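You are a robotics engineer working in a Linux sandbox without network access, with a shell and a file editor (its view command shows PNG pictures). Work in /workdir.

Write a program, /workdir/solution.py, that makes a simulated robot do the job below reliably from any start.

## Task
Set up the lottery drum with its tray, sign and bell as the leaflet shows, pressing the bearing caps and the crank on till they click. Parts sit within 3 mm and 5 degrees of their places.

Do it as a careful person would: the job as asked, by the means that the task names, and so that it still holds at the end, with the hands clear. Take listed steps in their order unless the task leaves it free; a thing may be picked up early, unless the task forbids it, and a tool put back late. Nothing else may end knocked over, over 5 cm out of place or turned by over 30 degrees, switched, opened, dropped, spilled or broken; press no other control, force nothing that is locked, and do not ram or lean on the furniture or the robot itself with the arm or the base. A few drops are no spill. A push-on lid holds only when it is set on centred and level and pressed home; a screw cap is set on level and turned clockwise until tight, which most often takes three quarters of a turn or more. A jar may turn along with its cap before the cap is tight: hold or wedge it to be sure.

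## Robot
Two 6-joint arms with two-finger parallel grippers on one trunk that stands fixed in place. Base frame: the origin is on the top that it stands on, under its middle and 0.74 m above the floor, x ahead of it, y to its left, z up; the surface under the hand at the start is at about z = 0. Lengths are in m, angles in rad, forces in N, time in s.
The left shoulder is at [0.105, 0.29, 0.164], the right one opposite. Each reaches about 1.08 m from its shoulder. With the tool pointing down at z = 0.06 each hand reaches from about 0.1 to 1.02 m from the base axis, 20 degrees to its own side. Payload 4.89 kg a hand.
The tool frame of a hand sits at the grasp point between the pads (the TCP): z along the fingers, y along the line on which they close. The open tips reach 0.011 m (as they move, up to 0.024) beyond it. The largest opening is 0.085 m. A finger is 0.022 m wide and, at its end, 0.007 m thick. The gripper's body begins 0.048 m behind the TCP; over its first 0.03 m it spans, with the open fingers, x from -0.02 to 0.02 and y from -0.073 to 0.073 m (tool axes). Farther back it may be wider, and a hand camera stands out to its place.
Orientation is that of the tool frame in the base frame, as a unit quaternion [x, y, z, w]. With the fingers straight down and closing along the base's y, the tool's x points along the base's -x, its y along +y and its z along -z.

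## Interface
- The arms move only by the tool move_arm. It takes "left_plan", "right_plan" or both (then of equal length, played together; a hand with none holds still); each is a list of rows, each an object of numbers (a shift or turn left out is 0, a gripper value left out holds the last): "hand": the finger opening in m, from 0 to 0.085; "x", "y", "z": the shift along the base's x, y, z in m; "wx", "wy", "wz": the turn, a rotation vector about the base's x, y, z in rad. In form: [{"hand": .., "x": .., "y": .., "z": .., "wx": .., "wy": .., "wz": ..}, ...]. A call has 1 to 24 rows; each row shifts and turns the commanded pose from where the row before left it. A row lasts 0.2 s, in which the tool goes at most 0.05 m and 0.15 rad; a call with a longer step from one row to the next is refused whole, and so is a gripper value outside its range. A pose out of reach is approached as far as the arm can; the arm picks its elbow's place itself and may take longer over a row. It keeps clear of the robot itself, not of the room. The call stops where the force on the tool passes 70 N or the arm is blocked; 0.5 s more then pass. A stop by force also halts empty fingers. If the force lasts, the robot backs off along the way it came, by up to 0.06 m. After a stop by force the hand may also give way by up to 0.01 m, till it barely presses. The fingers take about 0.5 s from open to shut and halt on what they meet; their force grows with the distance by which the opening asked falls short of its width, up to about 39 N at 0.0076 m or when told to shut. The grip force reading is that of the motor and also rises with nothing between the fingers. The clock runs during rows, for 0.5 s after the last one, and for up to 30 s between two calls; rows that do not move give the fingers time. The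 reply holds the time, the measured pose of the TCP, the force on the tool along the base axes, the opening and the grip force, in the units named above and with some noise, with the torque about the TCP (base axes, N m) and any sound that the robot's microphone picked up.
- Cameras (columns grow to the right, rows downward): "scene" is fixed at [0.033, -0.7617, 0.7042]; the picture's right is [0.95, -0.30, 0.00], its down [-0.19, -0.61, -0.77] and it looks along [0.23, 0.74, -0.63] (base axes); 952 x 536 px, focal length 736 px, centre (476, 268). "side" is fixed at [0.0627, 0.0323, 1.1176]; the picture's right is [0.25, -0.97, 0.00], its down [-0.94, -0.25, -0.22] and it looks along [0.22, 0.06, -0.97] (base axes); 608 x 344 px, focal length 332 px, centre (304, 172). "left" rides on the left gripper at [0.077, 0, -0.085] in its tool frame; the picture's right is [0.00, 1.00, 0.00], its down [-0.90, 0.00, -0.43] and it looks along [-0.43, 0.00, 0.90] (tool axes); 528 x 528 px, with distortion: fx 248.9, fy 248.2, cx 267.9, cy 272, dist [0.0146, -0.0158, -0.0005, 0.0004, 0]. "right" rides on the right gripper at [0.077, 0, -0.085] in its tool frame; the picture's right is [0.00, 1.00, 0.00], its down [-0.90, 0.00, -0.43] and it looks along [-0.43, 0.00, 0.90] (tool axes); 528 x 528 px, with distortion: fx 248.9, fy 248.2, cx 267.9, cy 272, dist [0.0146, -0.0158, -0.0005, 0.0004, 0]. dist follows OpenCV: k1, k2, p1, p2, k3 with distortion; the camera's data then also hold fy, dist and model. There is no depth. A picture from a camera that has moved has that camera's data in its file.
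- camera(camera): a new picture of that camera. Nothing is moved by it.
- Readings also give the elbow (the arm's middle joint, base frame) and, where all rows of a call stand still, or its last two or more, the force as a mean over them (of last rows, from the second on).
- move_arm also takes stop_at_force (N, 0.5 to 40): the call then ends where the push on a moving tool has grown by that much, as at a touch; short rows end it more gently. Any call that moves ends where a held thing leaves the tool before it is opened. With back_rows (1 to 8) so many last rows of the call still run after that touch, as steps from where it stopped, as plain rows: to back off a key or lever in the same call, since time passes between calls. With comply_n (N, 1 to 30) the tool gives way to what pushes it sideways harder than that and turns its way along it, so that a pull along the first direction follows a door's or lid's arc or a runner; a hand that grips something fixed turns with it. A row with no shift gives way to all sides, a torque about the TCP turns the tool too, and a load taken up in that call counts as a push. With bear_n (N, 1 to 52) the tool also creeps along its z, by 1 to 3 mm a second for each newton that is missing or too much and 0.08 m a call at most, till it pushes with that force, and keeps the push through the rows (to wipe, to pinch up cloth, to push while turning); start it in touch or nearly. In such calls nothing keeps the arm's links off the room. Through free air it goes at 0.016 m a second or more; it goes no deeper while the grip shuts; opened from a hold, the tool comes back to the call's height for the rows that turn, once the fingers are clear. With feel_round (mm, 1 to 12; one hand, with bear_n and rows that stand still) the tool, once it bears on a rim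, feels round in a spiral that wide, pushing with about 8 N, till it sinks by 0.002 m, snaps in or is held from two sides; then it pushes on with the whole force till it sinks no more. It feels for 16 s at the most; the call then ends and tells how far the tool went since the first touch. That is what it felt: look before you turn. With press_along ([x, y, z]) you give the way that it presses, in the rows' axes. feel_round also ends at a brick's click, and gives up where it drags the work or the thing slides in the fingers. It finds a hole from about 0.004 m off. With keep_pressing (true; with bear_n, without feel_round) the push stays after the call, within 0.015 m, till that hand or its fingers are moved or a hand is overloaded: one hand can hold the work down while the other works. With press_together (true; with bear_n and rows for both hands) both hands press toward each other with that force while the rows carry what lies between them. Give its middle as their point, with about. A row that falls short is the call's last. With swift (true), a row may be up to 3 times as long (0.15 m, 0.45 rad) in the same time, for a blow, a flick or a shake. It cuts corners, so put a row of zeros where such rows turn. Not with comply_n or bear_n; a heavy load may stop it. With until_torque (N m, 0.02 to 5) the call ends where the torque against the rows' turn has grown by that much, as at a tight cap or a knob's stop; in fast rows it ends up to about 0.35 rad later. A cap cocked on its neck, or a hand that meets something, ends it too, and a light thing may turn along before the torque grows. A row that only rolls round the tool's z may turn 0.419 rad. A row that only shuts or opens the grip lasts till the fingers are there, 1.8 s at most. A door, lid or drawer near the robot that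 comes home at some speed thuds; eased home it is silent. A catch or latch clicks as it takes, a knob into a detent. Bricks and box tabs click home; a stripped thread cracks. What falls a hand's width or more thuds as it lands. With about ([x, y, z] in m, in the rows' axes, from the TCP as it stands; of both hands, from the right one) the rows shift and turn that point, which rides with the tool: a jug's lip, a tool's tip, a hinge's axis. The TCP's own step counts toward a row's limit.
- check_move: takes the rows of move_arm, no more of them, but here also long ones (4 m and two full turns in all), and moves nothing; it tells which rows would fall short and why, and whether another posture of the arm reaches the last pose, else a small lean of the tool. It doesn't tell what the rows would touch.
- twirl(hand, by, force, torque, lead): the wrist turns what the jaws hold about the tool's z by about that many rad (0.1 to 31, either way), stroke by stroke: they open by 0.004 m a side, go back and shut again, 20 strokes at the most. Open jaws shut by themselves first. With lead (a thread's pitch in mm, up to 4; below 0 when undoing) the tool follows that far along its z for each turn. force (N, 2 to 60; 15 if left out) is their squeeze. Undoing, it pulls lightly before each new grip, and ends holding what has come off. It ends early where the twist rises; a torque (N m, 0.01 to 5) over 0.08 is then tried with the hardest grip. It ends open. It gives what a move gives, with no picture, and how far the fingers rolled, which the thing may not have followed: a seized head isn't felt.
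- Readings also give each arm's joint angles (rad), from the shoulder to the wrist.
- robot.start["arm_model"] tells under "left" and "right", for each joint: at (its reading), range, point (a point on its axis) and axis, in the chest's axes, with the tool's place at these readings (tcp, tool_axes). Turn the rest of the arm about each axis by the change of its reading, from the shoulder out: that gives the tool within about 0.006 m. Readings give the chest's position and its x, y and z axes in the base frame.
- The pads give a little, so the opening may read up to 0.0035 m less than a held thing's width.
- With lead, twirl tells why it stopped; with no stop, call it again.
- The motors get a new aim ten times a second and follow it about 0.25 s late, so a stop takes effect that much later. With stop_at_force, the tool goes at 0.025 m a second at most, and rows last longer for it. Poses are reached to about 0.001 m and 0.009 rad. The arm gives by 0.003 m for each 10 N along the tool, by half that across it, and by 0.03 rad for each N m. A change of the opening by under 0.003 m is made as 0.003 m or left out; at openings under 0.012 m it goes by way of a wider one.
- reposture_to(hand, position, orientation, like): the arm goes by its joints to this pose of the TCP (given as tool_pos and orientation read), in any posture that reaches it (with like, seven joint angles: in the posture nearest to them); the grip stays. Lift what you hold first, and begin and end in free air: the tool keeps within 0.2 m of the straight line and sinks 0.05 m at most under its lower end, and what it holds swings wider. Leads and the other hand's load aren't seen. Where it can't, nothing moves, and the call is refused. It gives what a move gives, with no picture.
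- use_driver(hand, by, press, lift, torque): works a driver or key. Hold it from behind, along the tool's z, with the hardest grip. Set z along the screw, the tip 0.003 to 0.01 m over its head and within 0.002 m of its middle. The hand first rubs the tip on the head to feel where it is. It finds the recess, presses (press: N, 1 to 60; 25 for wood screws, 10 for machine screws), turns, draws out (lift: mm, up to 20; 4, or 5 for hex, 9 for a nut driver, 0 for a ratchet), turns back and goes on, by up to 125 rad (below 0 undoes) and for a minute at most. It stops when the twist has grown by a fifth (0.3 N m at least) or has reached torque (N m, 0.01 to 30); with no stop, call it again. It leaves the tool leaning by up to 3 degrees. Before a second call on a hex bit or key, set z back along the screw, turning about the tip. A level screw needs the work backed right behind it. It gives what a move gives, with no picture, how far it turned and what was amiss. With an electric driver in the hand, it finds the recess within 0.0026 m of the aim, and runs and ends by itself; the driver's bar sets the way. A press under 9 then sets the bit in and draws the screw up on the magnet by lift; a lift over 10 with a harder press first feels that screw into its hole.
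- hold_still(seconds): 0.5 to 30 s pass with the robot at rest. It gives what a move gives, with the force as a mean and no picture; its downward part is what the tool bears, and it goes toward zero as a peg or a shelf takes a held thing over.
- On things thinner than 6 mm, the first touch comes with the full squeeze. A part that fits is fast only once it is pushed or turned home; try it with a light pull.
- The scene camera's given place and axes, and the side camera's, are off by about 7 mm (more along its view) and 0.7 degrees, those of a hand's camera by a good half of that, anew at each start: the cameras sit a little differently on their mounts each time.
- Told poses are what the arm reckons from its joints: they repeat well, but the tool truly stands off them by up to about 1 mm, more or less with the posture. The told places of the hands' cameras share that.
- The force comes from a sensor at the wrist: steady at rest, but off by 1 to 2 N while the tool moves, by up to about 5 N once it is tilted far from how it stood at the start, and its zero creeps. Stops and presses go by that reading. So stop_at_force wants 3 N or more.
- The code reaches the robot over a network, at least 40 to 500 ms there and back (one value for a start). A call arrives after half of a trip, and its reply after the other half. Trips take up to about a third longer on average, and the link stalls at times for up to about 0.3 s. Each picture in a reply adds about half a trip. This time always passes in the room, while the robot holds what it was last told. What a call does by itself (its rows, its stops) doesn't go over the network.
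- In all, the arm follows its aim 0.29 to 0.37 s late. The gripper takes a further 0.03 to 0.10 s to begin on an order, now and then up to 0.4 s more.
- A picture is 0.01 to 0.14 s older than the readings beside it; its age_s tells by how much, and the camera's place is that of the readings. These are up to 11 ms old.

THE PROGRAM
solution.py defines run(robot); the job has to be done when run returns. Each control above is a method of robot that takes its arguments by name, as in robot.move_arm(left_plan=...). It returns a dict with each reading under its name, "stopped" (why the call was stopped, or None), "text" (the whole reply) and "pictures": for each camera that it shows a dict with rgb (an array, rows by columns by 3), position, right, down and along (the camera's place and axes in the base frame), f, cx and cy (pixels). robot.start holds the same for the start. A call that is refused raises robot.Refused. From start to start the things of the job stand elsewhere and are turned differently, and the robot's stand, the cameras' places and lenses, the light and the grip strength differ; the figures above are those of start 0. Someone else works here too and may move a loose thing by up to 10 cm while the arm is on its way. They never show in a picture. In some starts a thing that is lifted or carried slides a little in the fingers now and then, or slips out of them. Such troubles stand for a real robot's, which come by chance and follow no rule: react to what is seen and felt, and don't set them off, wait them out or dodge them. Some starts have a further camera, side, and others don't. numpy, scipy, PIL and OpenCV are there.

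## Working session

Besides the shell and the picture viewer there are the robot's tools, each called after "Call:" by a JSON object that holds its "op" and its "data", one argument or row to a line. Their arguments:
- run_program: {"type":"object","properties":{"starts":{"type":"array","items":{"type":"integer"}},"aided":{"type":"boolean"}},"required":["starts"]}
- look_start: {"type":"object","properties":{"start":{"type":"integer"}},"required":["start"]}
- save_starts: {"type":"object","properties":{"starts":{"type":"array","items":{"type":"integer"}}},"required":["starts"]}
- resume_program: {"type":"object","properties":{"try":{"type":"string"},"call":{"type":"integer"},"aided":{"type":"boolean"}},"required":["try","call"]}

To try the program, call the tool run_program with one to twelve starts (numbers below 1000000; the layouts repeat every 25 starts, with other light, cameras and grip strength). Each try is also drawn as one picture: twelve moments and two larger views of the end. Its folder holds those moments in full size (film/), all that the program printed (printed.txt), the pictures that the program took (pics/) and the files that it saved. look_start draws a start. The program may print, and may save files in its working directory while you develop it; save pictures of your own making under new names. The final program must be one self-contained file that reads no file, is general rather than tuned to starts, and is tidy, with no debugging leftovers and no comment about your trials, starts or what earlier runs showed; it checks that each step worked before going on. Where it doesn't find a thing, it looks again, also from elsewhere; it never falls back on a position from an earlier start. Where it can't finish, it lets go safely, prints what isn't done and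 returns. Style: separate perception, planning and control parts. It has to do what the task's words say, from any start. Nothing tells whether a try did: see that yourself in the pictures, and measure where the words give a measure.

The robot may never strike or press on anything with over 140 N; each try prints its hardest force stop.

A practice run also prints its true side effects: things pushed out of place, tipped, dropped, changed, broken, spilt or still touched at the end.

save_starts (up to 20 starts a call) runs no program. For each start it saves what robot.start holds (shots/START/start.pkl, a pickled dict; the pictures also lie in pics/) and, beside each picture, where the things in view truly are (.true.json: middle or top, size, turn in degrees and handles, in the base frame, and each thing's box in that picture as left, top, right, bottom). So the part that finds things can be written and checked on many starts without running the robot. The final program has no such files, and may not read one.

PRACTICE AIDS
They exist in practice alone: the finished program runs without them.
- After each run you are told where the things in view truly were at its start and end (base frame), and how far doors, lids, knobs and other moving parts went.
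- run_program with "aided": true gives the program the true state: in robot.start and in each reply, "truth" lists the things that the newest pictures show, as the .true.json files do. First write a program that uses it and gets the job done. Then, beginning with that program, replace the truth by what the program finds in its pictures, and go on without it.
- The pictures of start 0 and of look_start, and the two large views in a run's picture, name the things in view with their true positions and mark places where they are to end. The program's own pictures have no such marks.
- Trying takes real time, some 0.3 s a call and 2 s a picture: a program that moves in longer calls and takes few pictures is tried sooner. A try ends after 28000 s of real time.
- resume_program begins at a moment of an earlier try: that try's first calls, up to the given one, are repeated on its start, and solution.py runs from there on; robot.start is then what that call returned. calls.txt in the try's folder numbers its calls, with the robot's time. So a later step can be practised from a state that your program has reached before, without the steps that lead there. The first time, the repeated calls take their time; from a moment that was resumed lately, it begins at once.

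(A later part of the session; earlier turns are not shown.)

```bash
cd /workdir && tail -16 src/f_control.py; head -12 src/g_lookout.py; cat src/c_robot.py; cat exp/trace.py
```

```text
            raise

    def go_to_best(self, hands, poses, costs, opening=None, margin=0.6 * TRAVEL_MARGIN):
        """Takes one of some hands to the best of some poses that it can get to.  Gives that hand and pose."""
        spaces, widths = self.spaces(), {hand: max(self.arms.opening(hand), opening or 0) for hand in hands}
        options = [(cost + 0.3 * (self.arms.pose(hand)[2, 3] > 0.4), hand, pose) for hand in hands for cost, pose in
                   rank_poses(spaces[hand], poses, costs, self.arms.joints(hand), widths[hand],
                              self.loads[hand], margin)]
        free = ((hand, pose) for _, hand, pose in sorted(options, key=first)
                if room_left(spaces, hand, work_of(hand, pose), widths[hand]) > margin)
        for hand, pose in itertools.islice(free, 4):
            with contextlib.suppress(Trouble):
                self.make_way(hand, pose)
                self.go(hand, pose, opening)
                return hand, pose
        raise Trouble("no hand can get there")

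# Likeness from which a thing counts as found without a closer look, after one, for want of a better,
# and as worth a look.
SURE, CONFIRMED, FAIR, LIKELY = 0.62, 0.5, 0.45, 0.36
WIDE_LOOK, SEARCH_LOOK, NEAR_LOOK = 0.36, 0.28, 0.17
# Seen from the leaflet: the part of the table on which the kit lies, and the spots at which to look for it.
KIT_AREA, KIT_EDGE, TABLE_FRONT, TABLE_BACK = Area(shift(-0.29, 0.035), (0.33, 0.5)), -0.43, -0.7, 0.08
SPOTS = ((-0.26, -0.22), (-0.26, 0.28), (-0.48, 0.14), (-0.12, 0.33),
         (-0.42, 0.42), (-0.48, -0.18), (-0.3, 0.03), (-0.1, -0.3))


class Lookout:

# =============================================================================
# The robot: its joints, its links as balls and its gripper as solids
# =============================================================================

HANDS = ("left", "right")
OTHER = {"left": "right", "right": "left"}
MIRROR = {"left": np.array([1.0, -1.0, 1.0, 1.0]), "right": np.ones(4)}
ARM_FOOT = np.array([0.06, -0.42, 0.0])
SHOULDER_HEIGHT, UPPER_ARM, FOREARM, WRIST_LINK, TOOL_LENGTH = 0.164, 0.425, 0.3922, 0.1, 0.242
UPPER_ARM_SIDE, FOREARM_SIDE, WRIST_SIDE = 0.138, 0.007, 0.134
JOINT_LOW = np.array([-2.85, -1.55, 0.25, -1.05, 0.35, -2.92])
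JOINT_HIGH = np.array([2.85, 1.85, 2.78, 4.65, 2.79, 2.92])
WIDEST = 0.085
DOWN = np.diag([-1.0, 1.0, -1.0, 1.0])
CAMERA = shift(0.077, 0, -0.085) @ turn(-25.5 * DEG * Y) @ turn(90 * DEG * Z)

# Balls along the arm: from which joint to which, how many, their radius, and how far the robot keeps off them.
LINKS = ((0, 0, 1, 0.08, 0.012), (0, 1, 4, 0.066, 0.022), (1, 2, 3, 0.066, 0.022), (2, 3, 9, 0.056, 0.024),
         (3, 4, 3, 0.066, 0.042), (4, 5, 10, 0.047, 0.016), (5, 6, 4, 0.05, 0.008), (6, 7, 3, 0.05, 0.008),
         (7, 8, 3, 0.046, 0.008))
LINK_OF_BALL = np.concatenate([[index] * link[2] for index, link in enumerate(LINKS)])
BALL_RADII, BALL_MARGINS = np.array([link[3:] for link in LINKS])[LINK_OF_BALL].T


def mirrored(hand, poses):
    return poses * MIRROR[hand] * MIRROR[hand][:, None]


def forward(hand, joints):
    """The tool's poses and the centres of the arm's balls for rows of joint angles."""
    pan, lift, bend, pitch, yaw, roll = np.atleast_2d(joints).T[:, :, None]
    ahead, aside = np.cos(pan) * X + np.sin(pan) * Y, np.cos(pan) * Y - np.sin(pan) * X

    def leaning(angle):
        return np.sin(angle) * ahead + np.cos(angle) * Z

    link = leaning(lift + bend + np.pi / 2 - pitch)
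    along = np.cos(yaw) * aside + np.sin(yaw) * np.cross(aside, link)
    across = -np.cos(roll) * link - np.sin(roll) * np.cross(along, link)
    chain = np.cumsum(np.broadcast_arrays(
        ARM_FOOT, SHOULDER_HEIGHT * Z, UPPER_ARM_SIDE * aside, UPPER_ARM * leaning(lift),
        (FOREARM_SIDE - UPPER_ARM_SIDE) * aside, FOREARM * leaning(lift + bend),
        (WRIST_SIDE - FOREARM_SIDE) * aside, WRIST_LINK * link, 0.075 * along), axis=0)
    poses = np.tile(np.eye(4), (len(pan), 1, 1))
    poses[:, :3] = np.stack([across, np.cross(along, across), along, chain[7] + TOOL_LENGTH * along], axis=2)
    balls = [chain[a] + share * (chain[b] - chain[a])
             for a, b, count, *_ in LINKS for share in np.linspace(0, 1, count)]
    return mirrored(hand, poses), np.stack(balls, axis=1) * MIRROR[hand][:3]


def joints_for(hand, pose):
    """The elbow-up joint angles for a pose of the tool, or None where it is out of reach."""
    pose = mirrored(hand, pose)
    along = pose[:3, 2]
    wrist = pose[:3, 3] - TOOL_LENGTH * along - ARM_FOOT - SHOULDER_HEIGHT * Z
    reach = np.hypot(*wrist[:2])
    if reach < WRIST_SIDE + 0.02:
        return None
    pan = np.arctan2(wrist[1], wrist[0]) - np.arcsin(WRIST_SIDE / reach)
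    ahead, aside = np.array([np.cos(pan), np.sin(pan), 0]), np.array([-np.sin(pan), np.cos(pan), 0])
    link = unit(np.cross(along, aside))
    out, up = (wrist - WRIST_LINK * link) @ np.c_[ahead, Z]
    cosine = (out ** 2 + up ** 2 - UPPER_ARM ** 2 - FOREARM ** 2) / (2 * UPPER_ARM * FOREARM)
    if abs(cosine) > 1:
        return None
    bend = np.arccos(cosine)
    lift = np.arctan2(out, up) - np.arctan2(FOREARM * np.sin(bend), UPPER_ARM + FOREARM * cosine)
    pitch = 1.8 + wrap(lift + bend + np.pi / 2 - np.arctan2(link @ ahead, link[2]) - 1.8)
    roll = np.arctan2(-np.cross(along, link) @ pose[:3, 0], -link @ pose[:3, 0])
    joints = np.array([pan, lift, bend, pitch, np.arccos(np.clip(along @ aside, -1, 1)), roll])
    return joints if np.all((joints > JOINT_LOW) & (joints < JOINT_HIGH)) else None


def fingertip(opening):
    """How far the fingertips reach beyond the TCP."""
    return 57.15 * MM * np.sqrt(1 - (opening / 2 / (57.15 * MM) - 0.1045) ** 2) - 32.6 * MM


@functools.lru_cache(maxsize=None)
def _gripper(opening):
    half, tip = opening / 2, fingertip(opening * MM) / MM
    widest = 61 + 12 * opening / 85
    pieces = (([(half, tip), (half + 7, tip), (half + 13, tip - 9), (half + 13, tip - 42), (half, tip - 42)], 11.2),
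              ([(half + 2, tip - 38), (half + 14, tip - 38), (half + 31, tip - 44), (half + 31, tip - 58),
                (half + 2, tip - 58)], 16),
              ([(half + 2, tip - 48), (half + 31, tip - 48), (widest, -62), (widest, -92), (12, -92), (8, -75)], 20))
    solids = [Solid(np.array([(x, side * y, z) for y, z in points for x in (-depth, depth)]) * MM)
              for points, depth in pieces for side in (-1, 1)]
    palm = [(i * x, j * y, z) for x, y, z in ((15, 26, -48), (21, 42, -72), (26, 42, -100))
            for i in (-1, 1) for j in (-1, 1)]
    solids += [Solid(np.array(palm) * MM), turned([(-170, 40), (-98, 40)], None, sides=12),
               box((-53, -28), (-18, 18), (-121, -83)), box((35, 99), (-18, 18), (-122, -86))]
    return Shape(solids, spacing=8 * MM)


def gripper(opening):
    return _gripper(int(round(opening / MM)))


MAST = Shape(
    [turned([(0, 52), (52, 52)], None, sides=12), turned([(52, 25), (90, 25)], None, sides=12),
     box((-118, 77), (-42, 42), (86, 107)),
     Solid(place(shift(0.01, 0, 0.1) @ turn(-16 * DEG * Y), turned([(0, 23), (1000, 23)], None, sides=12).corners))],
    spacing=20 * MM)
ARM_FEET = Shape([turned([(0, 76), (230, 76)], None, centre=ARM_FOOT * MIRROR[hand][:3] / MM, sides=12)
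                  for hand in HANDS], spacing=20 * MM)
import pickle,time,traceback,os
np.set_printoptions(precision=2,suppress=True,linewidth=200)
NAMES={'lottery drum base':'base','drum post':'post','prize sign':'sign','post rack':'rack','ball tray':'tray','bearing cap':'cap','hand bell':'bell','lottery drum':'drum','drum crank':'crank','lottery drum leaflet':'leaflet'}
KNOWN={'text','pictures','truth','clock','chest position','chest axes'}|{h+'_'+k for h in HANDS for k in('tool_pos','orientation','wrist_force','moment','width','gripper_force','joint angles','elbow')}
def heading(pose): return np.arctan2(pose[1,0],pose[0,0])
def six(D): return np.r_[D[:3,3]*1000,Rotation.from_matrix(D[:3,:3]).as_rotvec()/DEG].round(1)
def brief(r):
    return ' | '.join((a+': '+str(b))[:260] for a,b in r.items() if a not in KNOWN and b and 'joints allow' not in a and 'mean force' not in a and not a.startswith('stopped in')).replace("the force on the tool changed by as much as was asked; the commanded pose now lies on the row's line, as far along as the tool got",'force')
class G: limit=4200; cpu=1400; wall=5000; w0=time.time(); n=0; clock=0; last=[]; job=None; depth=0; pics=0; t0=time.process_time()
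_print=print
def say(*a):
    with open('trace.txt','a') as f: _print('%4d %4.0fs'%(G.n,G.clock)+' '*G.depth,*a,file=f)
def print(*a): say('PRINT',*a); _print('%d %.0fs'%(G.n,G.clock),*a)
class Spy:
    def __init__(s,robot): s.r=robot; s.start=robot.start; s.Refused=robot.Refused
    def __getattr__(s,k):
        f=getattr(s.r,k)
        def g(**kw):
            if G.clock>G.limit or time.process_time()-G.t0>G.cpu or time.time()-G.w0>G.wall: raise RuntimeError('time limit')
            G.n+=1; r=f(**kw); G.clock=r.get('clock',G.clock)
            if k=='camera':
                G.pics+=1; G.last=[t for t in r.get('truth') or [] if isinstance(t,dict) and 'centre' in t]
            if k=='move_arm' and (r['stopped'] and not(kw.get('stop_at_force')==6 and 'as much as was asked' in r['stopped'] and len(kw.get('left_plan') or kw['right_plan'])>13) or r.get('heard') or 'bear_n' in kw):
                say('  >',{a:b for a,b in kw.items() if 'plan' not in a and a!='press_along'},brief(r),*[np.array(r[h+'_wrist_force']) for h in HANDS if h+'_plan' in kw])
            return r
        return g
def truth(*kinds):
    sc=G.job.scene; B=inverse(sc.poses['base'])
    for t in G.last:
        if NAMES.get(t['name']) in kinds: say('  truth',NAMES[t['name']],(place(B,t['centre'])*1000).round(1),'yaw',round(wrap(t['yaw']*DEG-heading(sc.poses['base']))/DEG,1),'tilt',t['tilt'],t['foot_top_z'])
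def arg(a):
    if isinstance(a,str): return a
    if isinstance(a,Carry): return '%s w%.0f/%.0f slant %.0f cost %.2f'%(a.hand,a.grasp.width*1e3,a.opening*1e3,slant(a.target@a.grasp.tool)/DEG,a.cost)
    if isinstance(a,np.ndarray): return str((a[:3,3] if a.ndim==2 else a).round(3))+(' %.0fdeg'%(heading(a)/DEG) if a.ndim==2 else '')
    if isinstance(a,(float,np.floating)): return '%.3f'%a
    return ''
def wrap_method(cls,name,before=True,after=None):
    f=getattr(cls,name)
    def g(s,*a,**k):
        if before: say(name,*filter(None,map(arg,a)))
        G.depth+=1
        try: r=f(s,*a,**k)
        except Trouble as e:
            say('! %s: %s'%(name,e)); raise
        finally: G.depth-=1
        if after: after(s,r,*a)
        return r
    setattr(cls,name,g)
def wrap_func(name,after):
    f=globals()[name]
    def g(*a,**k):
        t=time.process_time(); r=f(*a,**k); after(r,time.process_time()-t,*a); return r
    globals()[name]=g
_measure=Lookout.measure
def measure(s,name,views):
    old=s.scene.poses[name]; shape=kind_of(name).shape
    try: _measure(s,name,views)
    finally:
        say('  measured',name,six(inverse(old)@s.scene.poses[name]),np.round(likeness(shape,s.scene.poses[name],views,s.scene.bodies(name)),2))
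        if name=='base': truth('base')
Lookout.measure=measure
wrap_method(Lookout,'find'); wrap_method(Lookout,'_closer',True,lambda s,r,*a: say('  closer %.2f'%r[0],arg(r[1])))
LOG={}
_view=Pilot.view
def view(s,hand,picture=None):
    v=_view(s,hand,picture); v.n=G.n
    LOG[G.n,hand]=dict(hand=hand,read={k:x for k,x in s.arms.reading.items() if k not in('pictures','truth','arm_model')},mount=s.mounts[hand].copy(),poses=dict(s.scene.poses),holders=dict(s.scene.holders),loads={h:l and (l.name,l.pose,l.gripped,tuple(l.grasp),l.target) for h,l in s.loads.items()},truth=G.last)
    return v
Pilot.view=view
wrap_method(Lookout,'_search',False,lambda s,r,name,views,*a_: say('  search',name,len(views),*['%.2f%s'%(a,arg(b)) for a,b in r[:4]]))
wrap_method(Lookout,'look_at',False,lambda s,r,p,*a: say('  looked at',p.round(2),'from',r.eye.round(2)))
wrap_method(Lookout,'_calibrate',False,lambda s,r,h: say('  mount',h,six(s.pilot.mounts[h])))
_shows=Lookout.shows
def shows(s,name,views):
    r=_shows(s,name,views)
    if r<0.55 or s.scene.holders[name]: say('  shows',name,round(r,2),round(likeness(kind_of(name).shape,s.scene.poses[name],views,s.scene.bodies(name))[1],2))
    if s.scene.holders[name]: truth(name.split()[0])
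    return r
Lookout.shows=shows
wrap_method(Lookout,'drum_roll',False,lambda s,r,*a:(say('  drum roll',round(r/DEG,1)),truth('drum','crank')))
for m in 'pick set_down seat press_cap press_crank turn_drum drag'.split(): wrap_method(Fitter,m)
wrap_method(Pilot,'go_over',False); wrap_method(Pilot,'shun'); wrap_method(Pilot,'go_to_best',False)
_track=Fitter._track
def track(s,hand,views):
    t=time.process_time(); r=_track(s,hand,views); new=s.pilot.loads[hand]; T=s.arms.pose(hand)
    if new:
        c=place(T@new.pose,new.shape.centre)
        tr=[(((np.array(t['centre'])-c)*1000).round(1),t['tilt']) for t in G.last if NAMES.get(t['name'])==new.name.split()[0] and np.linalg.norm(c-t['centre'])<0.04]
        say('  slid',six(new.pose@inverse(new.gripped))[:3],'w %.1f'%(s.arms.opening(hand)*1e3),'truth-model',*tr,'%.1fs'%(time.process_time()-t))
    return r
Fitter._track=track
wrap_func('between_pads',lambda r,t,*a: say('  between fingers %.2f'%r))
def inseat(s,hand):
    l=s.pilot.loads[hand]; return (place(inverse(s.scene.poses['base'])@s.arms.pose(hand)@l.pose,(0,0,0))-STEPS[l.name].seat[:3,3])*1000
def _pecked(s,r,hand,rel,out):
    l=s.pilot.loads[hand]; say('  peck',((rel-STEPS[l.name].seat)[:2,3]*1000).round(1),'-> %.1f'%(r*1000),inseat(s,hand).round(1)[:2],'F',(s.arms.force(hand)@s.scene.poses['base'][:3,:3]).round(1))
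wrap_method(Fitter,'_peck',False,_pecked)
wrap_method(Fitter,'_slide_in',False)
wrap_method(Fitter,'_push_on',False,lambda s,r,*a: say('  home',r))
def _crept(s,r,hand,step,zero,stand):
    B=G.job.scene.poses['base'][:3,:3]
    say('  crept %.1f'%(step@B[:,0]*1000),inseat(G.job.fitter,hand).round(1),'F',((s.force(hand)-zero)@B).round(1),'helper',((s.pose(OTHER[hand])-stand)[:3,3]@B*1000).round(1),'w %.1f'%(s.opening(hand)*1e3))
wrap_method(Arms,'creep',False,_crept)
wrap_func('plan_carry',lambda r,t,*a: t>3 and say('  plan_carry',r and arg(r),'%.1fs'%t))
wrap_func('plan_relay',lambda r,t,*a: say('  plan_relay',r and arg(r),'%.1fs'%t))
wrap_func('plan_drag',lambda r,t,*a: say('  plan_drag',r and (r.hand,r.way),'%.1fs'%t))
wrap_func('hatch_contrasts',lambda r,t,*a: say('  hatch',r))
wrap_method(Lookout,'_right_way_up',False,lambda s,r,name,pose,views: say('  way up %.2f -> %.2f'%(pose[2,2],r[2,2])))
wrap_func('plan_stroke',lambda r,t,*a: say('  stroke',r and (r.hand,round(r.angle/DEG)),'%.1fs'%t))
wrap_func('search_roll',lambda r,t,*a: say('  roll score %.2f %.1fs'%(r[0],t)))
def save(tag):
    j=G.job; sc=j.scene
    say('== checkpoint',tag,'cpu %.0f'%(time.process_time()-G.t0),'pics',G.pics)
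    pickle.dump(dict(n=G.n,scene=vars(sc),mounts=j.pilot.mounts,aim=j.arms.aim,clicked=j.clicked,loads={h:l and (l.name,l.pose,l.gripped,tuple(l.grasp),l.target) for h,l in j.pilot.loads.items()}),open('%04d.pkl'%G.n,'wb'))
_persist=Job.persist
def persist(s,title,action):
    save('before '+title); return _persist(s,title,action)
Job.persist=persist
_init=Job.__init__
RESUME=None
def init(s,robot):
    _init(s,robot); G.job=s
    if RESUME:
        D=pickle.load(open(RESUME,'rb')); G.n=D['n']; vars(s.scene).update(D['scene']); s.pilot.mounts,s.arms.aim,s.clicked=D['mounts'],D['aim'],D['clicked']
        s.pilot.loads={h:l and Load(kind_of(l[0]).shape,l[1],l[2],l[0],Grasp(*l[3]),l[4]) for h,l in D['loads'].items()}; s.pilot.least_pans.clear()
        s.lookout.survey=lambda:None
Job.__init__=init
_run=run
def run(robot):
    try: _run(Spy(robot))
    except RuntimeError as e: print(e)
    except Exception: print(traceback.format_exc())
    pickle.dump(LOG,open('views.pkl','wb'))
    print('END %d calls %.0fs cpu %.0f'%(G.n,G.clock,time.process_time()-G.t0),'pics',G.pics)
```

```bash
cd /workdir && for s in 14 15 13 17; do echo == $s; cat runs/030_start$s/printed.txt | head -20; done; grep -n -E "mount|truth base|peck|truth-model" runs/030_start14/trace.txt | cut -c1-200 | head -120
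```

```text
== 14
279 479s tray: it did not go into its seat.
283 492s tray: the hand lost its hold.
284 493s The tray slipped out of the right hand.
315 556s tray: the cap 2 had been moved.
691 1215s cap 2: it did not go into its seat.
1086 1868s The lottery drum is set up.
1086 1868s END 1086 calls 1868s cpu 194 pics 140
== 15
225 458s cap 1: the left hand was stopped on its way down.
231 465s cap 1: the left hand was stopped on its way down.
648 1226s The lottery drum is set up.
648 1226s END 648 calls 1226s cpu 123 pics 99
== 13
108 230s tray: the tray is not where it was.
564 1010s The lottery drum is set up.
564 1010s END 564 calls 1010s cpu 107 pics 98
== 17
134 265s tray: the hand lost its hold.
135 266s The tray slipped out of the right hand.
681 1218s The lottery drum is set up.
681 1218s END 681 calls 1218s cpu 123 pics 97
5:  23   33s   mount right [  2.1  -1.4 -10.9  -0.    0.4   0.2]
6:  36   55s   mount left [-3.5 -3.3 -0.2 -0.4 -0.   0.1]
26:  54  113s    slid [0. 0. 0.] w 12.1 truth-model (array([ 0.9, -0.3, -0.1]), 0) 0.2s
27:  57  122s    slid [0. 0. 0.] w 12.1 truth-model (array([ 0.4, -0.7, -0.5]), 0) 0.4s
29:  57  122s    truth base [-1.2 -0.9 16. ] yaw -0.0 tilt 0 [0.0, 0.031]
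30:  63  134s     peck [ 0. -0.] -> 0.2 [-0.  -0.2] F [-0.1 -0.8  0.2]
39:  83  161s    slid [0. 0. 0.] w 12.1 truth-model (array([ 0.7, -0. , -0.5]), 0) 0.2s
40:  86  170s    slid [0. 0. 0.] w 12.1 truth-model (array([-0. , -0.6, -0.3]), 0) 0.4s
42:  86  170s    truth base [-1.1 -0.5 16. ] yaw 0.0 tilt 0 [0.0, 0.031]
43:  92  182s     peck [-0. -0.] -> 0.0 [-0.5 -0.5] F [-0.3 -1.1  0.1]
52: 118  234s    slid [0. 0. 5.] w 49.9 truth-model (array([ 0.1,  0. , -0.3]), 0) 0.3s
53: 121  243s    slid [-0.   0.   5.5] w 49.9 truth-model (array([-0.2,  0.8,  0.3]), 0) 0.5s
55: 121  243s    truth base [-2.2  0.3 16. ] yaw 0.5 tilt 0 [0.0, 0.031]
56: 127  252s     peck [-0.  0.] -> 5.2 [-0.8  0. ] F [ 0.  -0.   1.6]
57: 132  260s     peck [1. 0.] -> 5.2 [ 1.1 -1. ] F [-0.3 -0.7  1.5]
58: 137  267s     peck [0.5 0.9] -> 5.4 [0.1 1.3] F [0.1 0.1 1. ]
59: 142  274s     peck [-0.5  0.9] -> 5.4 [-0.2  0.3] F [ 0.1 -0.2  1.4]
60: 147  282s     peck [-1.  0.] -> 5.3 [-0.4  0.8] F [-0.4 -0.2  1.5]
61: 152  289s     peck [-0.5 -0.9] -> 5.2 [ 0.7 -0.9] F [0.5 0.  1.5]
62: 157  297s     peck [ 0.5 -0.9] -> 5.4 [ 0.8 -0.9] F [0.1 0.7 2. ]
63: 162  304s     peck [-0.  0.] -> 5.4 [-0.2 -0.3] F [ 0.2 -0.1  1.8]
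64: 167  312s     peck [1.9 0. ] -> 5.3 [2.4 0.3] F [ 0.  -0.   1.8]
65: 172  319s     peck [1.6 1. ] -> 5.1 [1.8 0.6] F [-0.  -0.2  1.5]
66: 177  327s     peck [0.8 1.7] -> 5.3 [1.2 1.7] F [0.  0.2 1.5]
67: 182  334s     peck [-0.3  1.9] -> 4.9 [-0.4  2.1] F [-0.7  0.4  1.8]
68: 187  341s     peck [-1.2  1.4] -> 5.0 [-0.9  1.7] F [ 0.4 -0.3  1.3]
69: 192  349s     peck [-1.8  0.5] -> 5.2 [-1.   0.3] F [0.1 0.2 2.6]
70: 197  356s     peck [-1.8 -0.5] -> 5.0 [-1.4 -1.1] F [ 0.  -0.4  2.1]
71: 202  364s     peck [-1.2 -1.4] -> 5.2 [-1.  -1.4] F [-0.  -0.2  1.6]
72: 207  371s     peck [-0.3 -1.9] -> 5.1 [ 0.2 -1.2] F [-0.2 -0.5  2.2]
73: 212  378s     peck [ 0.8 -1.7] -> 5.2 [ 0.6 -1.9] F [ 0.3 -0.2  1.5]
74: 217  386s     peck [ 1.6 -1. ] -> 4.9 [ 1.7 -0.8] F [0.8 0.2 2.1]
75: 222  393s     peck [-0.  0.] -> 5.1 [ 0.2 -0.5] F [ 1.4 -0.1  1.4]
76: 226  399s     peck [2.9 0. ] -> 4.8 [ 2.9 -0.2] F [ 0.2 -0.6  2.3]
77: 228  403s     peck [2.5 1.5] -> 5.1 [2.8 1.7] F [0.2 0.1 1.8]
78: 233  410s     peck [1.4 2.5] -> 4.9 [0.5 2.8] F [-0.1 -1.1  1.7]
79: 238  418s     peck [-0.   2.9] -> 5.1 [-0.7  3.3] F [0.3 0.1 1.8]
80: 243  425s     peck [-1.5  2.5] -> 5.0 [-0.9  1.9] F [ 0.1 -0.1  1.8]
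81: 248  433s     peck [-2.5  1.5] -> 4.8 [-1.7  1.6] F [-0.3  0.   1.5]
82: 253  440s     peck [-2.9  0. ] -> 5.0 [-2.8 -0.5] F [ 0.8 -0.3  2.2]
83: 258  448s     peck [-2.5 -1.4] -> 5.1 [-2.7 -1.5] F [ 0.8 -0.1  2.2]
84: 263  455s     peck [-1.5 -2.5] -> 4.9 [-2.4 -2.3] F [ 0.5 -0.1  1.7]
85: 268  462s     peck [-0.  -2.9] -> 5.0 [ 0.4 -3.2] F [ 0.1 -0.2  1.8]
86: 270  466s     peck [ 1.4 -2.5] -> 4.8 [ 1.1 -2.5] F [-0.3  0.1  1.5]
87: 275  474s     peck [ 2.5 -1.4] -> 4.9 [ 3.  -1.1] F [0.1 0.2 1.6]
124: 335  597s    slid [0. 0. 0.] w 49.9 truth-model (array([ 1.1, -0.1,  0.4]), 0) 0.3s
125: 338  606s    slid [0. 0. 0.] w 49.9 truth-model (array([ 0.8, -0.5, -0. ]), 0) 0.6s
127: 338  606s    truth base [ 0.2 -0.7 16. ] yaw -0.0 tilt 0 [0.0, 0.031]
128: 344  616s     peck [ 0. -0.] -> 7.0 [ 0.2 -0.7] F [-0.3 -1.8  1. ]
129: 349  623s     peck [ 1. -0.] -> 6.7 [ 1.1 -0.5] F [ 0.1 -1.4  0.6]
130: 354  630s     peck [0.5 0.9] -> 11.5 [1.3 1.2] F [-0.2 -1.3  0.9]
131: 359  636s     peck [-0.5  0.9] -> 11.8 [-1.1  1.7] F [-0.2 -1.6 -0.2]
132: 364  643s     peck [-1. -0.] -> 9.3 [-1.4 -0.7] F [ 0.3 -0.3  2. ]
133: 369  650s     peck [-0.5 -0.9] -> 9.3 [-1.  -0.5] F [-0.1 -1.2  0.3]
134: 374  657s     peck [ 0.5 -0.9] -> 6.6 [ 0.3 -0.4] F [-0.1 -0.9  0.4]
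142: 397  695s    slid [-0.   0.   3.5] w 53.9 truth-model (array([-0.1, -0.4, -1.4]), 90) 0.3s
143: 399  698s    slid [-0.   0.   3.5] w 53.9 truth-model (array([-0.3, -0.3, -1. ]), 90) 0.7s
145: 399  698s    truth base [-0.3  0.8 16. ] yaw 0.7 tilt 0 [0.0, 0.031]
147: 406  716s     peck [-0.  0.] -> 1.0 [0.3 0.3] F [ 0.1  0.7 -0.5]
156: 431  758s    slid [-0.  0.  0.] w 18.7 truth-model (array([-0.1, -0. ,  0.4]), 0) 0.1s
157: 434  767s    slid [-0.  0.  0.] w 18.7 truth-model (array([0.3, 0.1, 0.5]), 0) 0.3s
173: 476  849s    slid [-0.  0.  0.] w 36.7 truth-model (array([ 0.2,  1. , -1.5]), 1) 0.2s
174: 478  853s    slid [-0.  0.  0.] w 36.7 truth-model (array([-0.3,  0.7, -1.7]), 0) 0.3s
176: 478  853s    truth base [-0.3 -0.1 16. ] yaw 0.5 tilt 0 [0.0, 0.031]
177: 484  862s     peck [-0. -0.] -> 11.7 [0.6 0.2] F [0.1 1.  1.7]
178: 489  870s     peck [ 1. -0.] -> 11.5 [1.2 0.6] F [0.7 1.6 1.6]
179: 494  879s     peck [0.5 0.9] -> 11.5 [1.  1.1] F [0.8 0.3 1.6]
180: 499  889s     peck [-0.5  0.9] -> 2.8 [0. 0.] F [0.7 0.8 2.2]
190: 527  939s    slid [-6.4  0.   6.4] w 37.6 truth-model (array([-0. ,  1. ,  0.6]), 90) 0.2s
191: 529  942s    slid [-7.4  0.   7.4] w 37.6 truth-model (array([0.9, 1.3, 2.8]), 90) 0.3s
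193: 529  942s    truth base [ 0.5  0.7 16. ] yaw 0.5 tilt 0 [0.0, 0.031]
194: 535  952s     peck [ 0. -0.] -> 6.9 [-0.   0.2] F [-0.2  1.6  3.6]
195: 540  960s     peck [ 1. -0.] -> 7.1 [0.1 0. ] F [-0.8  1.1  3.8]
196: 545  969s     peck [0.5 0.9] -> 6.9 [1.5 1.5] F [-1.   1.3  4.2]
197: 550  977s     peck [-0.5  0.9] -> 6.9 [-0.6  0.6] F [-0.3  1.8  3.6]
198: 555  986s     peck [-1. -0.] -> 7.1 [-1.3  0.5] F [-0.7  1.   3.5]
199: 560  994s     peck [-0.5 -0.9] -> 6.9 [ 0.8 -0.8] F [-1.3  2.   3.4]
200: 565 1003s     peck [ 0.5 -0.9] -> 7.0 [ 1.2 -0.7] F [-1.5  1.8  4. ]
201: 570 1011s     peck [ 0. -0.] -> 7.0 [0.9 0. ] F [-0.8  1.   3.7]
202: 575 1020s     peck [ 1.9 -0. ] -> 6.9 [ 2.2 -0.7] F [-0.9  1.5  3.9]
203: 580 1028s     peck [1.6 1. ] -> 6.8 [2.2 1.3] F [-0.7  1.   4.1]
204: 585 1036s     peck [0.8 1.7] -> 6.8 [0.8 2. ] F [-0.4  1.4  3.9]
205: 590 1045s     peck [-0.3  1.9] -> 6.8 [0.7 1.7] F [-0.8  0.5  3.5]
206: 595 1053s     peck [-1.2  1.4] -> 6.7 [-0.7  1. ] F [-0.6  1.3  3.8]
207: 600 1062s     peck [-1.8  0.5] -> 6.8 [-0.9  0.9] F [-0.4  1.5  3.6]
208: 605 1070s     peck [-1.8 -0.5] -> 6.8 [-1.5 -0.7] F [-1.1  1.3  3.1]
209: 607 1075s     peck [-1.2 -1.4] -> 6.8 [-0.4 -1.4] F [-0.6  1.   4. ]
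210: 612 1083s     peck [-0.3 -1.9] -> 6.9 [-0.3 -2.7] F [-1.   1.   3.9]
211: 617 1092s     peck [ 0.8 -1.7] -> 6.8 [ 1.4 -1.4] F [-1.   1.3  3.6]
212: 622 1100s     peck [ 1.6 -1. ] -> 6.4 [ 2.  -0.8] F [-0.8  0.9  3.7]
213: 627 1108s     peck [ 0. -0.] -> 6.8 [ 0.5 -0.1] F [-0.5  1.4  3.7]
214: 632 1117s     peck [ 2.9 -0. ] -> 6.7 [2.8 0.4] F [-0.5  1.3  3.8]
215: 637 1126s     peck [2.5 1.4] -> 6.5 [2.6 1.6] F [-0.6  0.7  4. ]
216: 642 1134s     peck [1.5 2.5] -> 6.4 [2.2 3.5] F [-0.7  0.8  3.7]
217: 647 1142s     peck [0.  2.9] -> 6.2 [0.9 3.5] F [-0.4  1.1  3.6]
218: 652 1150s     peck [-1.4  2.5] -> 6.5 [-1.2  3.1] F [-0.4  1.1  4.4]
219: 657 1159s     peck [-2.5  1.4] -> 6.6 [-1.4  1.4] F [-1.2  1.1  3.7]
220: 662 1167s     peck [-2.9 -0. ] -> 6.6 [-2.5 -0.3] F [-0.3  0.6  3.5]
221: 667 1176s     peck [-2.5 -1.5] -> 6.6 [-2.4 -1.6] F [-1.5  1.   3.8]
222: 672 1184s     peck [-1.4 -2.5] -> 6.6 [-0.7 -2.8] F [-1.   0.3  3.7]
223: 677 1192s     peck [ 0.  -2.9] -> 6.6 [-0.2 -3.4] F [-0.9  1.4  4. ]
224: 682 1201s     peck [ 1.5 -2.5] -> 6.5 [ 1.9 -1.4] F [-1.3  1.2  3.3]
225: 687 1209s     peck [ 2.5 -1.5] -> 6.5 [ 2.3 -1.4] F [-1.   1.1  4.1]
230: 695 1219s    slid [-8.1  0.   8.1] w 37.2 truth-model (array([1.3, 1.3, 2.8]), 90) 0.1s
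231: 698 1228s    slid [-7.8  0.   7.8] w 37.2 truth-model (array([0.8, 0.5, 2.9]), 90) 0.3s
257: 754 1344s    slid [0. 0. 0.] w 37.2 truth-model (array([ 1.4,  0.2, -0.2]), 0) 0.1s
258: 757 1354s    slid [0. 0. 0.] w 37.2 truth-model (array([ 0.3,  0.1, -0.3]), 0) 0.3s
274: 797 1434s    slid [-0.  0. -0.] w 36.7 truth-model (array([-0. , -1.2, -1.6]), 1) 0.2s
275: 799 1438s    slid [-0.6  0.   2.4] w 36.7 truth-model (array([ 0.4, -1.2,  0.1]), 1) 0.3s
277: 799 1438s    truth base [-1.1 -1.1 16. ] yaw -0.1 tilt 0 [0.0, 0.031]
278: 805 1447s     peck [-0.  0.] -> 9.0 [-0.5  0.5] F [ 0.2 -0.   0.5]
279: 810 1456s     peck [1. 0.] -> 9.7 [0.5 0.1] F [0.6 0.1 1.7]
280: 815 1464s     peck [0.5 0.9] -> 9.6 [1.  0.4] F [ 0.5 -0.4  1.1]
281: 820 1473s     peck [-0.5  0.9] -> 9.6 [-0.8  1.3] F [ 0.3 -0.3  0.5]
282: 825 1481s     peck [-1.  0.] -> 9.5 [-0.8 -0.7] F [ 0.4 -0.1  1.3]
283: 830 1491s     peck [-0.5 -0.9] -> 0.6 [-0.9 -1.2] F [0.7 0.2 2. ]
293: 845 1513s     truth base [-1.2 -0.6 16. ] yaw 0.0 tilt 0 [0.0, 0.031]
302: 863 1539s     truth base [-0.8 -0.5 16. ] yaw 0.0 tilt 0 [0.0, 0.031]
311: 881 1564s     truth base [-0.9 -0.5 16. ] yaw -0.0 tilt 0 [0.0, 0.031]
320: 908 1612s    slid [0. 0. 0.] w 22.0 truth-model (array([0.3, 0.2, 1.9]), 91) 0.3s
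```

```bash
cd /workdir && sed -n '1,55p;88,146p' runs/030_start14/trace.txt | cut -c1-220
```

```text
   9    9s   looked at [ 0.28 -0.35  0.02] from [ 0.28 -0.35  0.44]
  12   13s   looked at [0.31 0.15 0.02] from [0.31 0.07 0.44]
  12   13s find base
  12   13s    search base 7 0.57[ 0.3  -0.07 -0.  ] 75deg 0.29[ 0.3  -0.07  0.  ] -105deg 0.28[ 0.28 -0.07  0.  ] -15deg 0.24[ 0.28 -0.07  0.  ] 165deg
  23   33s   mount right [  2.1  -1.4 -10.9  -0.    0.4   0.2]
  36   55s   mount left [-3.5 -3.3 -0.2 -0.4 -0.   0.1]
  36   55s find rack
  36   55s    search rack 13 0.78[ 0.41  0.23 -0.  ] -5deg 0.78[ 0.41  0.23 -0.  ] -5deg 0.38[ 0.42  0.23 -0.  ] -30deg 0.27[ 0.32 -0.55 -0.  ] 0deg
  36   55s find drum
  36   55s    search drum 13 0.70[ 0.31 -0.28  0.07] -94deg 0.70[ 0.31 -0.28  0.07] -94deg 0.34[ 0.31 -0.55  0.07] 179deg 0.32[ 0.31 -0.55  0.07] -4deg
  36   55s find bell
  36   55s    search bell 13 0.71[ 0.3 -0.4 -0. ] 34deg 0.70[ 0.3 -0.4 -0. ] 78deg 0.68[ 0.3 -0.4 -0. ] 6deg
  36   55s find tray
  36   55s    search tray 13 0.72[ 0.07  0.2  -0.  ] -144deg 0.72[ 0.07  0.2  -0.  ] -144deg 0.43[ 0.07  0.2  -0.  ] 98deg 0.38[ 0.07  0.2  -0.  ] -0deg
  36   55s find crank
  36   55s    search crank 13 0.78[ 0.12 -0.12  0.01] -90deg 0.37[ 0.27 -0.53  0.01] 172deg 0.33[ 0.13 -0.14  0.01] -116deg 0.33[ 0.09 -0.11  0.01] -61deg
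  36   55s find cap 1
  36   55s    search cap 1 13 0.88[0.11 0.06 0.  ] -143deg 0.88[0.11 0.06 0.  ] -143deg 0.76[ 0.25  0.21 -0.  ] 66deg 0.59[ 0.26 -0.54 -0.  ] -5deg
  36   55s find cap 2
  36   55s    search cap 2 13 0.76[0.25 0.21 0.  ] 66deg 0.76[ 0.25  0.21 -0.  ] 66deg 0.59[ 0.26 -0.54 -0.  ] -5deg 0.58[ 0.26 -0.54  0.  ] -5deg
  36   55s == checkpoint before post 1 cpu 47 pics 11
  36   55s pick post 1 left w12/23 slant 0 cost 0.46
  42   97s    measured post 1 [-0.6  0.6 -0.   0.  -0.   0.3] [0.93 1.  ]
  48  105s    between fingers 0.87
  51  109s seat left [ 0.25 -0.09  0.02] -15deg
  54  113s    slid [0. 0. 0.] w 12.1 truth-model (array([ 0.9, -0.3, -0.1]), 0) 0.2s
  57  122s    slid [0. 0. 0.] w 12.1 truth-model (array([ 0.4, -0.7, -0.5]), 0) 0.4s
  57  122s    measured base [ 0.5  0.1  0.   0.  -0.   0. ] [0.92 0.92]
  57  122s    truth base [-1.2 -0.9 16. ] yaw -0.0 tilt 0 [0.0, 0.031]
  63  134s     peck [ 0. -0.] -> 0.2 [-0.  -0.2] F [-0.1 -0.8  0.2]
  66  138s   shows post 1 0.95 1.0
  66  138s   truth post [311.5 -43.5  74. ] yaw -81.0 tilt 0 [0.008, 0.14]
  66  138s   truth post [-39.6  34.3  72. ] yaw -90.0 tilt 0 [0.006, 0.138]
  66  138s == checkpoint before post 2 cpu 49 pics 17
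  66  138s pick post 2 left w12/32 slant 0 cost 0.12
  71  145s    measured post 2 [-0.2  0.6 -0.   0.  -0.   0.3] [0.95 1.  ]
  77  153s    between fingers 0.89
  80  158s seat left [ 0.27 -0.01  0.02] -15deg
  83  161s    slid [0. 0. 0.] w 12.1 truth-model (array([ 0.7, -0. , -0.5]), 0) 0.2s
  86  170s    slid [0. 0. 0.] w 12.1 truth-model (array([-0. , -0.6, -0.3]), 0) 0.4s
  86  170s    measured base [-0.1 -0.4 -0.   0.  -0.  -0. ] [0.86 0.88]
  86  170s    truth base [-1.1 -0.5 16. ] yaw 0.0 tilt 0 [0.0, 0.031]
  92  182s     peck [-0. -0.] -> 0.0 [-0.5 -0.5] F [-0.3 -1.1  0.1]
  95  186s   shows post 2 0.96 1.0
  95  186s   truth post [38.4 33.9 72. ] yaw -90.0 tilt 0 [0.006, 0.138]
  95  186s   truth post [-39.5  34.7  72. ] yaw -90.0 tilt 0 [0.006, 0.138]
  95  186s == checkpoint before tray cpu 52 pics 23
  97  191s pick tray right w50/70 slant 0 cost 1.21
 104  207s    measured tray [-1.6  1.9  0.  -0.   0.  -0.2] [0.88 1.  ]
 110  214s    between fingers 0.78
 113  220s seat right [ 0.36 -0.08  0.02] -105deg
 118  234s    slid [0. 0. 5.] w 49.9 truth-model (array([ 0.1,  0. , -0.3]), 0) 0.3s
 121  243s    slid [-0.   0.   5.5] w 49.9 truth-model (array([-0.2,  0.8,  0.3]), 0) 0.5s
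 121  243s    measured base [ 1.2 -0.9  0.  -0.   0.  -0.5] [0.71 0.65]
 121  243s    truth base [-2.2  0.3 16. ] yaw 0.5 tilt 0 [0.0, 0.031]
 279  479s   ! _slide_in: it did not go into its seat
 279  479s  ! seat: it did not go into its seat
 279  479s PRINT tray: it did not go into its seat.
 280  480s set_down right [ 0.14  0.25 -0.  ] -135deg
 283  492s     > {} stopped: stopped in row 24 (right hand): the held thing left the tool; the commanded pose is now the measured one | heard: thud [0.2 0.2 0.5]
 283  492s   ! go_over: the hand lost its hold
 283  492s  ! set_down: the hand lost its hold
 283  492s PRINT tray: the hand lost its hold.
 284  493s PRINT The tray slipped out of the right hand.
 284  493s find base
 287  495s    looked at [ 0.29 -0.06  0.02] from [ 0.29 -0.07  0.37]
 287  495s    search base 1 0.91[ 0.29 -0.06  0.  ] 74deg 0.21[ 0.28 -0.07 -0.  ] 166deg 0.21[ 0.31 -0.07  0.  ] -106deg 0.15[ 0.28 -0.05 -0.  ] 15deg
 287  495s  _closer base [ 0.29 -0.06  0.  ] 74deg
 290  499s     looked at [ 0.29 -0.06  0.07] from [ 0.29 -0.07  0.36]
 293  501s     looked at [ 0.29 -0.06  0.07] from [ 0.29 -0.24  0.33]
 293  501s     search base 2 0.91[ 0.29 -0.06 -0.  ] 74deg 0.22[ 0.29 -0.07  0.  ] -106deg 0.21[ 0.3  -0.07 -0.  ] 150deg 0.20[ 0.29 -0.05  0.  ] -15deg
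 293  501s    closer 0.91 [ 0.29 -0.06  0.  ] 74deg
 293  501s find tray
 296  509s    looked at [0.25 0.16 0.02] from [0.25 0.08 0.37]
 296  509s    search tray 1 0.93[ 0.26  0.17 -0.  ] -22deg 0.91[0.26 0.17 0.02] 158deg 0.61[ 0.26  0.17 -0.  ] -7deg 0.57[0.26 0.16 0.04] -40deg
 296  509s  _closer tray [ 0.26  0.17 -0.  ] -22deg
 300  515s     looked at [0.26 0.17 0.01] from [0.26 0.16 0.26]
 304  520s     looked at [0.26 0.17 0.01] from [0.26 0.   0.23]
 308  527s     looked at [0.26 0.17 0.01] from [0.4  0.08 0.23]
 308  527s     search tray 3 0.87[ 0.26  0.17 -0.  ] -22deg 0.83[0.26 0.17 0.02] 158deg 0.45[ 0.26  0.17 -0.  ] -4deg 0.44[0.26 0.17 0.02] -5deg
 308  527s     way up 1.00 -> 1.00
 308  527s    closer 0.87 [ 0.26  0.17 -0.  ] -22deg
 311  546s pick tray left w70/85 slant 0 cost 1.52
 315  556s    shows cap 2 0.34 1.0
 315  556s    search cap 2 1 0.74[0.26 0.23 0.01] -93deg 0.70[0.37 0.18 0.02] 84deg 0.68[0.25 0.24 0.02] 165deg 0.68[0.38 0.17 0.05] -5deg
 315  556s  ! pick: the cap 2 had been moved
 315  556s PRINT tray: the cap 2 had been moved.
 315  556s pick tray left w50/70 slant 0 cost 1.32
 322  574s    measured tray [-0.4 -0.1 -0.   0.  -0.   0.7] [0.8 1. ]
 328  582s    between fingers 0.70
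 331  587s seat left [ 0.36 -0.08  0.02] -106deg
 335  597s    slid [0. 0. 0.] w 49.9 truth-model (array([ 1.1, -0.1,  0.4]), 0) 0.3s
 338  606s    slid [0. 0. 0.] w 49.9 truth-model (array([ 0.8, -0.5, -0. ]), 0) 0.6s
 338  606s    measured base [-0.3  0.7 -0.   0.  -0.   0.6] [0.76 0.67]
 338  606s    truth base [ 0.2 -0.7 16. ] yaw -0.0 tilt 0 [0.0, 0.031]
 344  616s     peck [ 0. -0.] -> 7.0 [ 0.2 -0.7] F [-0.3 -1.8  1. ]
 349  623s     peck [ 1. -0.] -> 6.7 [ 1.1 -0.5] F [ 0.1 -1.4  0.6]
 354  630s     peck [0.5 0.9] -> 11.5 [1.3 1.2] F [-0.2 -1.3  0.9]
 359  636s     peck [-0.5  0.9] -> 11.8 [-1.1  1.7] F [-0.2 -1.6 -0.2]
 364  643s     peck [-1. -0.] -> 9.3 [-1.4 -0.7] F [ 0.3 -0.3  2. ]
 369  650s     peck [-0.5 -0.9] -> 9.3 [-1.  -0.5] F [-0.1 -1.2  0.3]
 374  657s     peck [ 0.5 -0.9] -> 6.6 [ 0.3 -0.4] F [-0.1 -0.9  0.4]
 377  661s   shows tray 0.89 1.0
 377  661s   truth tray [ -0.5 -75.4  27. ] yaw -0.0 tilt 0 [0.017, 0.037]
 377  661s == checkpoint before drum cpu 82 pics 42
 379  665s pick drum right w54/74 slant 0 cost 0.23
 384  671s    measured drum [-0.4  0.6 -0.  -0.   0.  -0.1] [0.73 1.  ]
 390  679s    between fingers 0.66
 393  684s seat right [ 0.26 -0.05  0.12] 75deg
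 397  695s    slid [-0.   0.   3.5] w 53.9 truth-model (array([-0.1, -0.4, -1.4]), 90) 0.3s
 399  698s    slid [-0.   0.   3.5] w 53.9 truth-model (array([-0.3, -0.3, -1. ]), 90) 0.7s
 399  698s    measured base [ 0.5 -1.4  0.   0.  -0.  -0.7] [0.9 0.5]
 399  698s    truth base [-0.3  0.8 16. ] yaw 0.7 tilt 0 [0.0, 0.031]
 406  716s      > {'stop_at_force': 6} stopped: stopped in row 6 (right hand): force [-0.6  0.3 -0.5]
```

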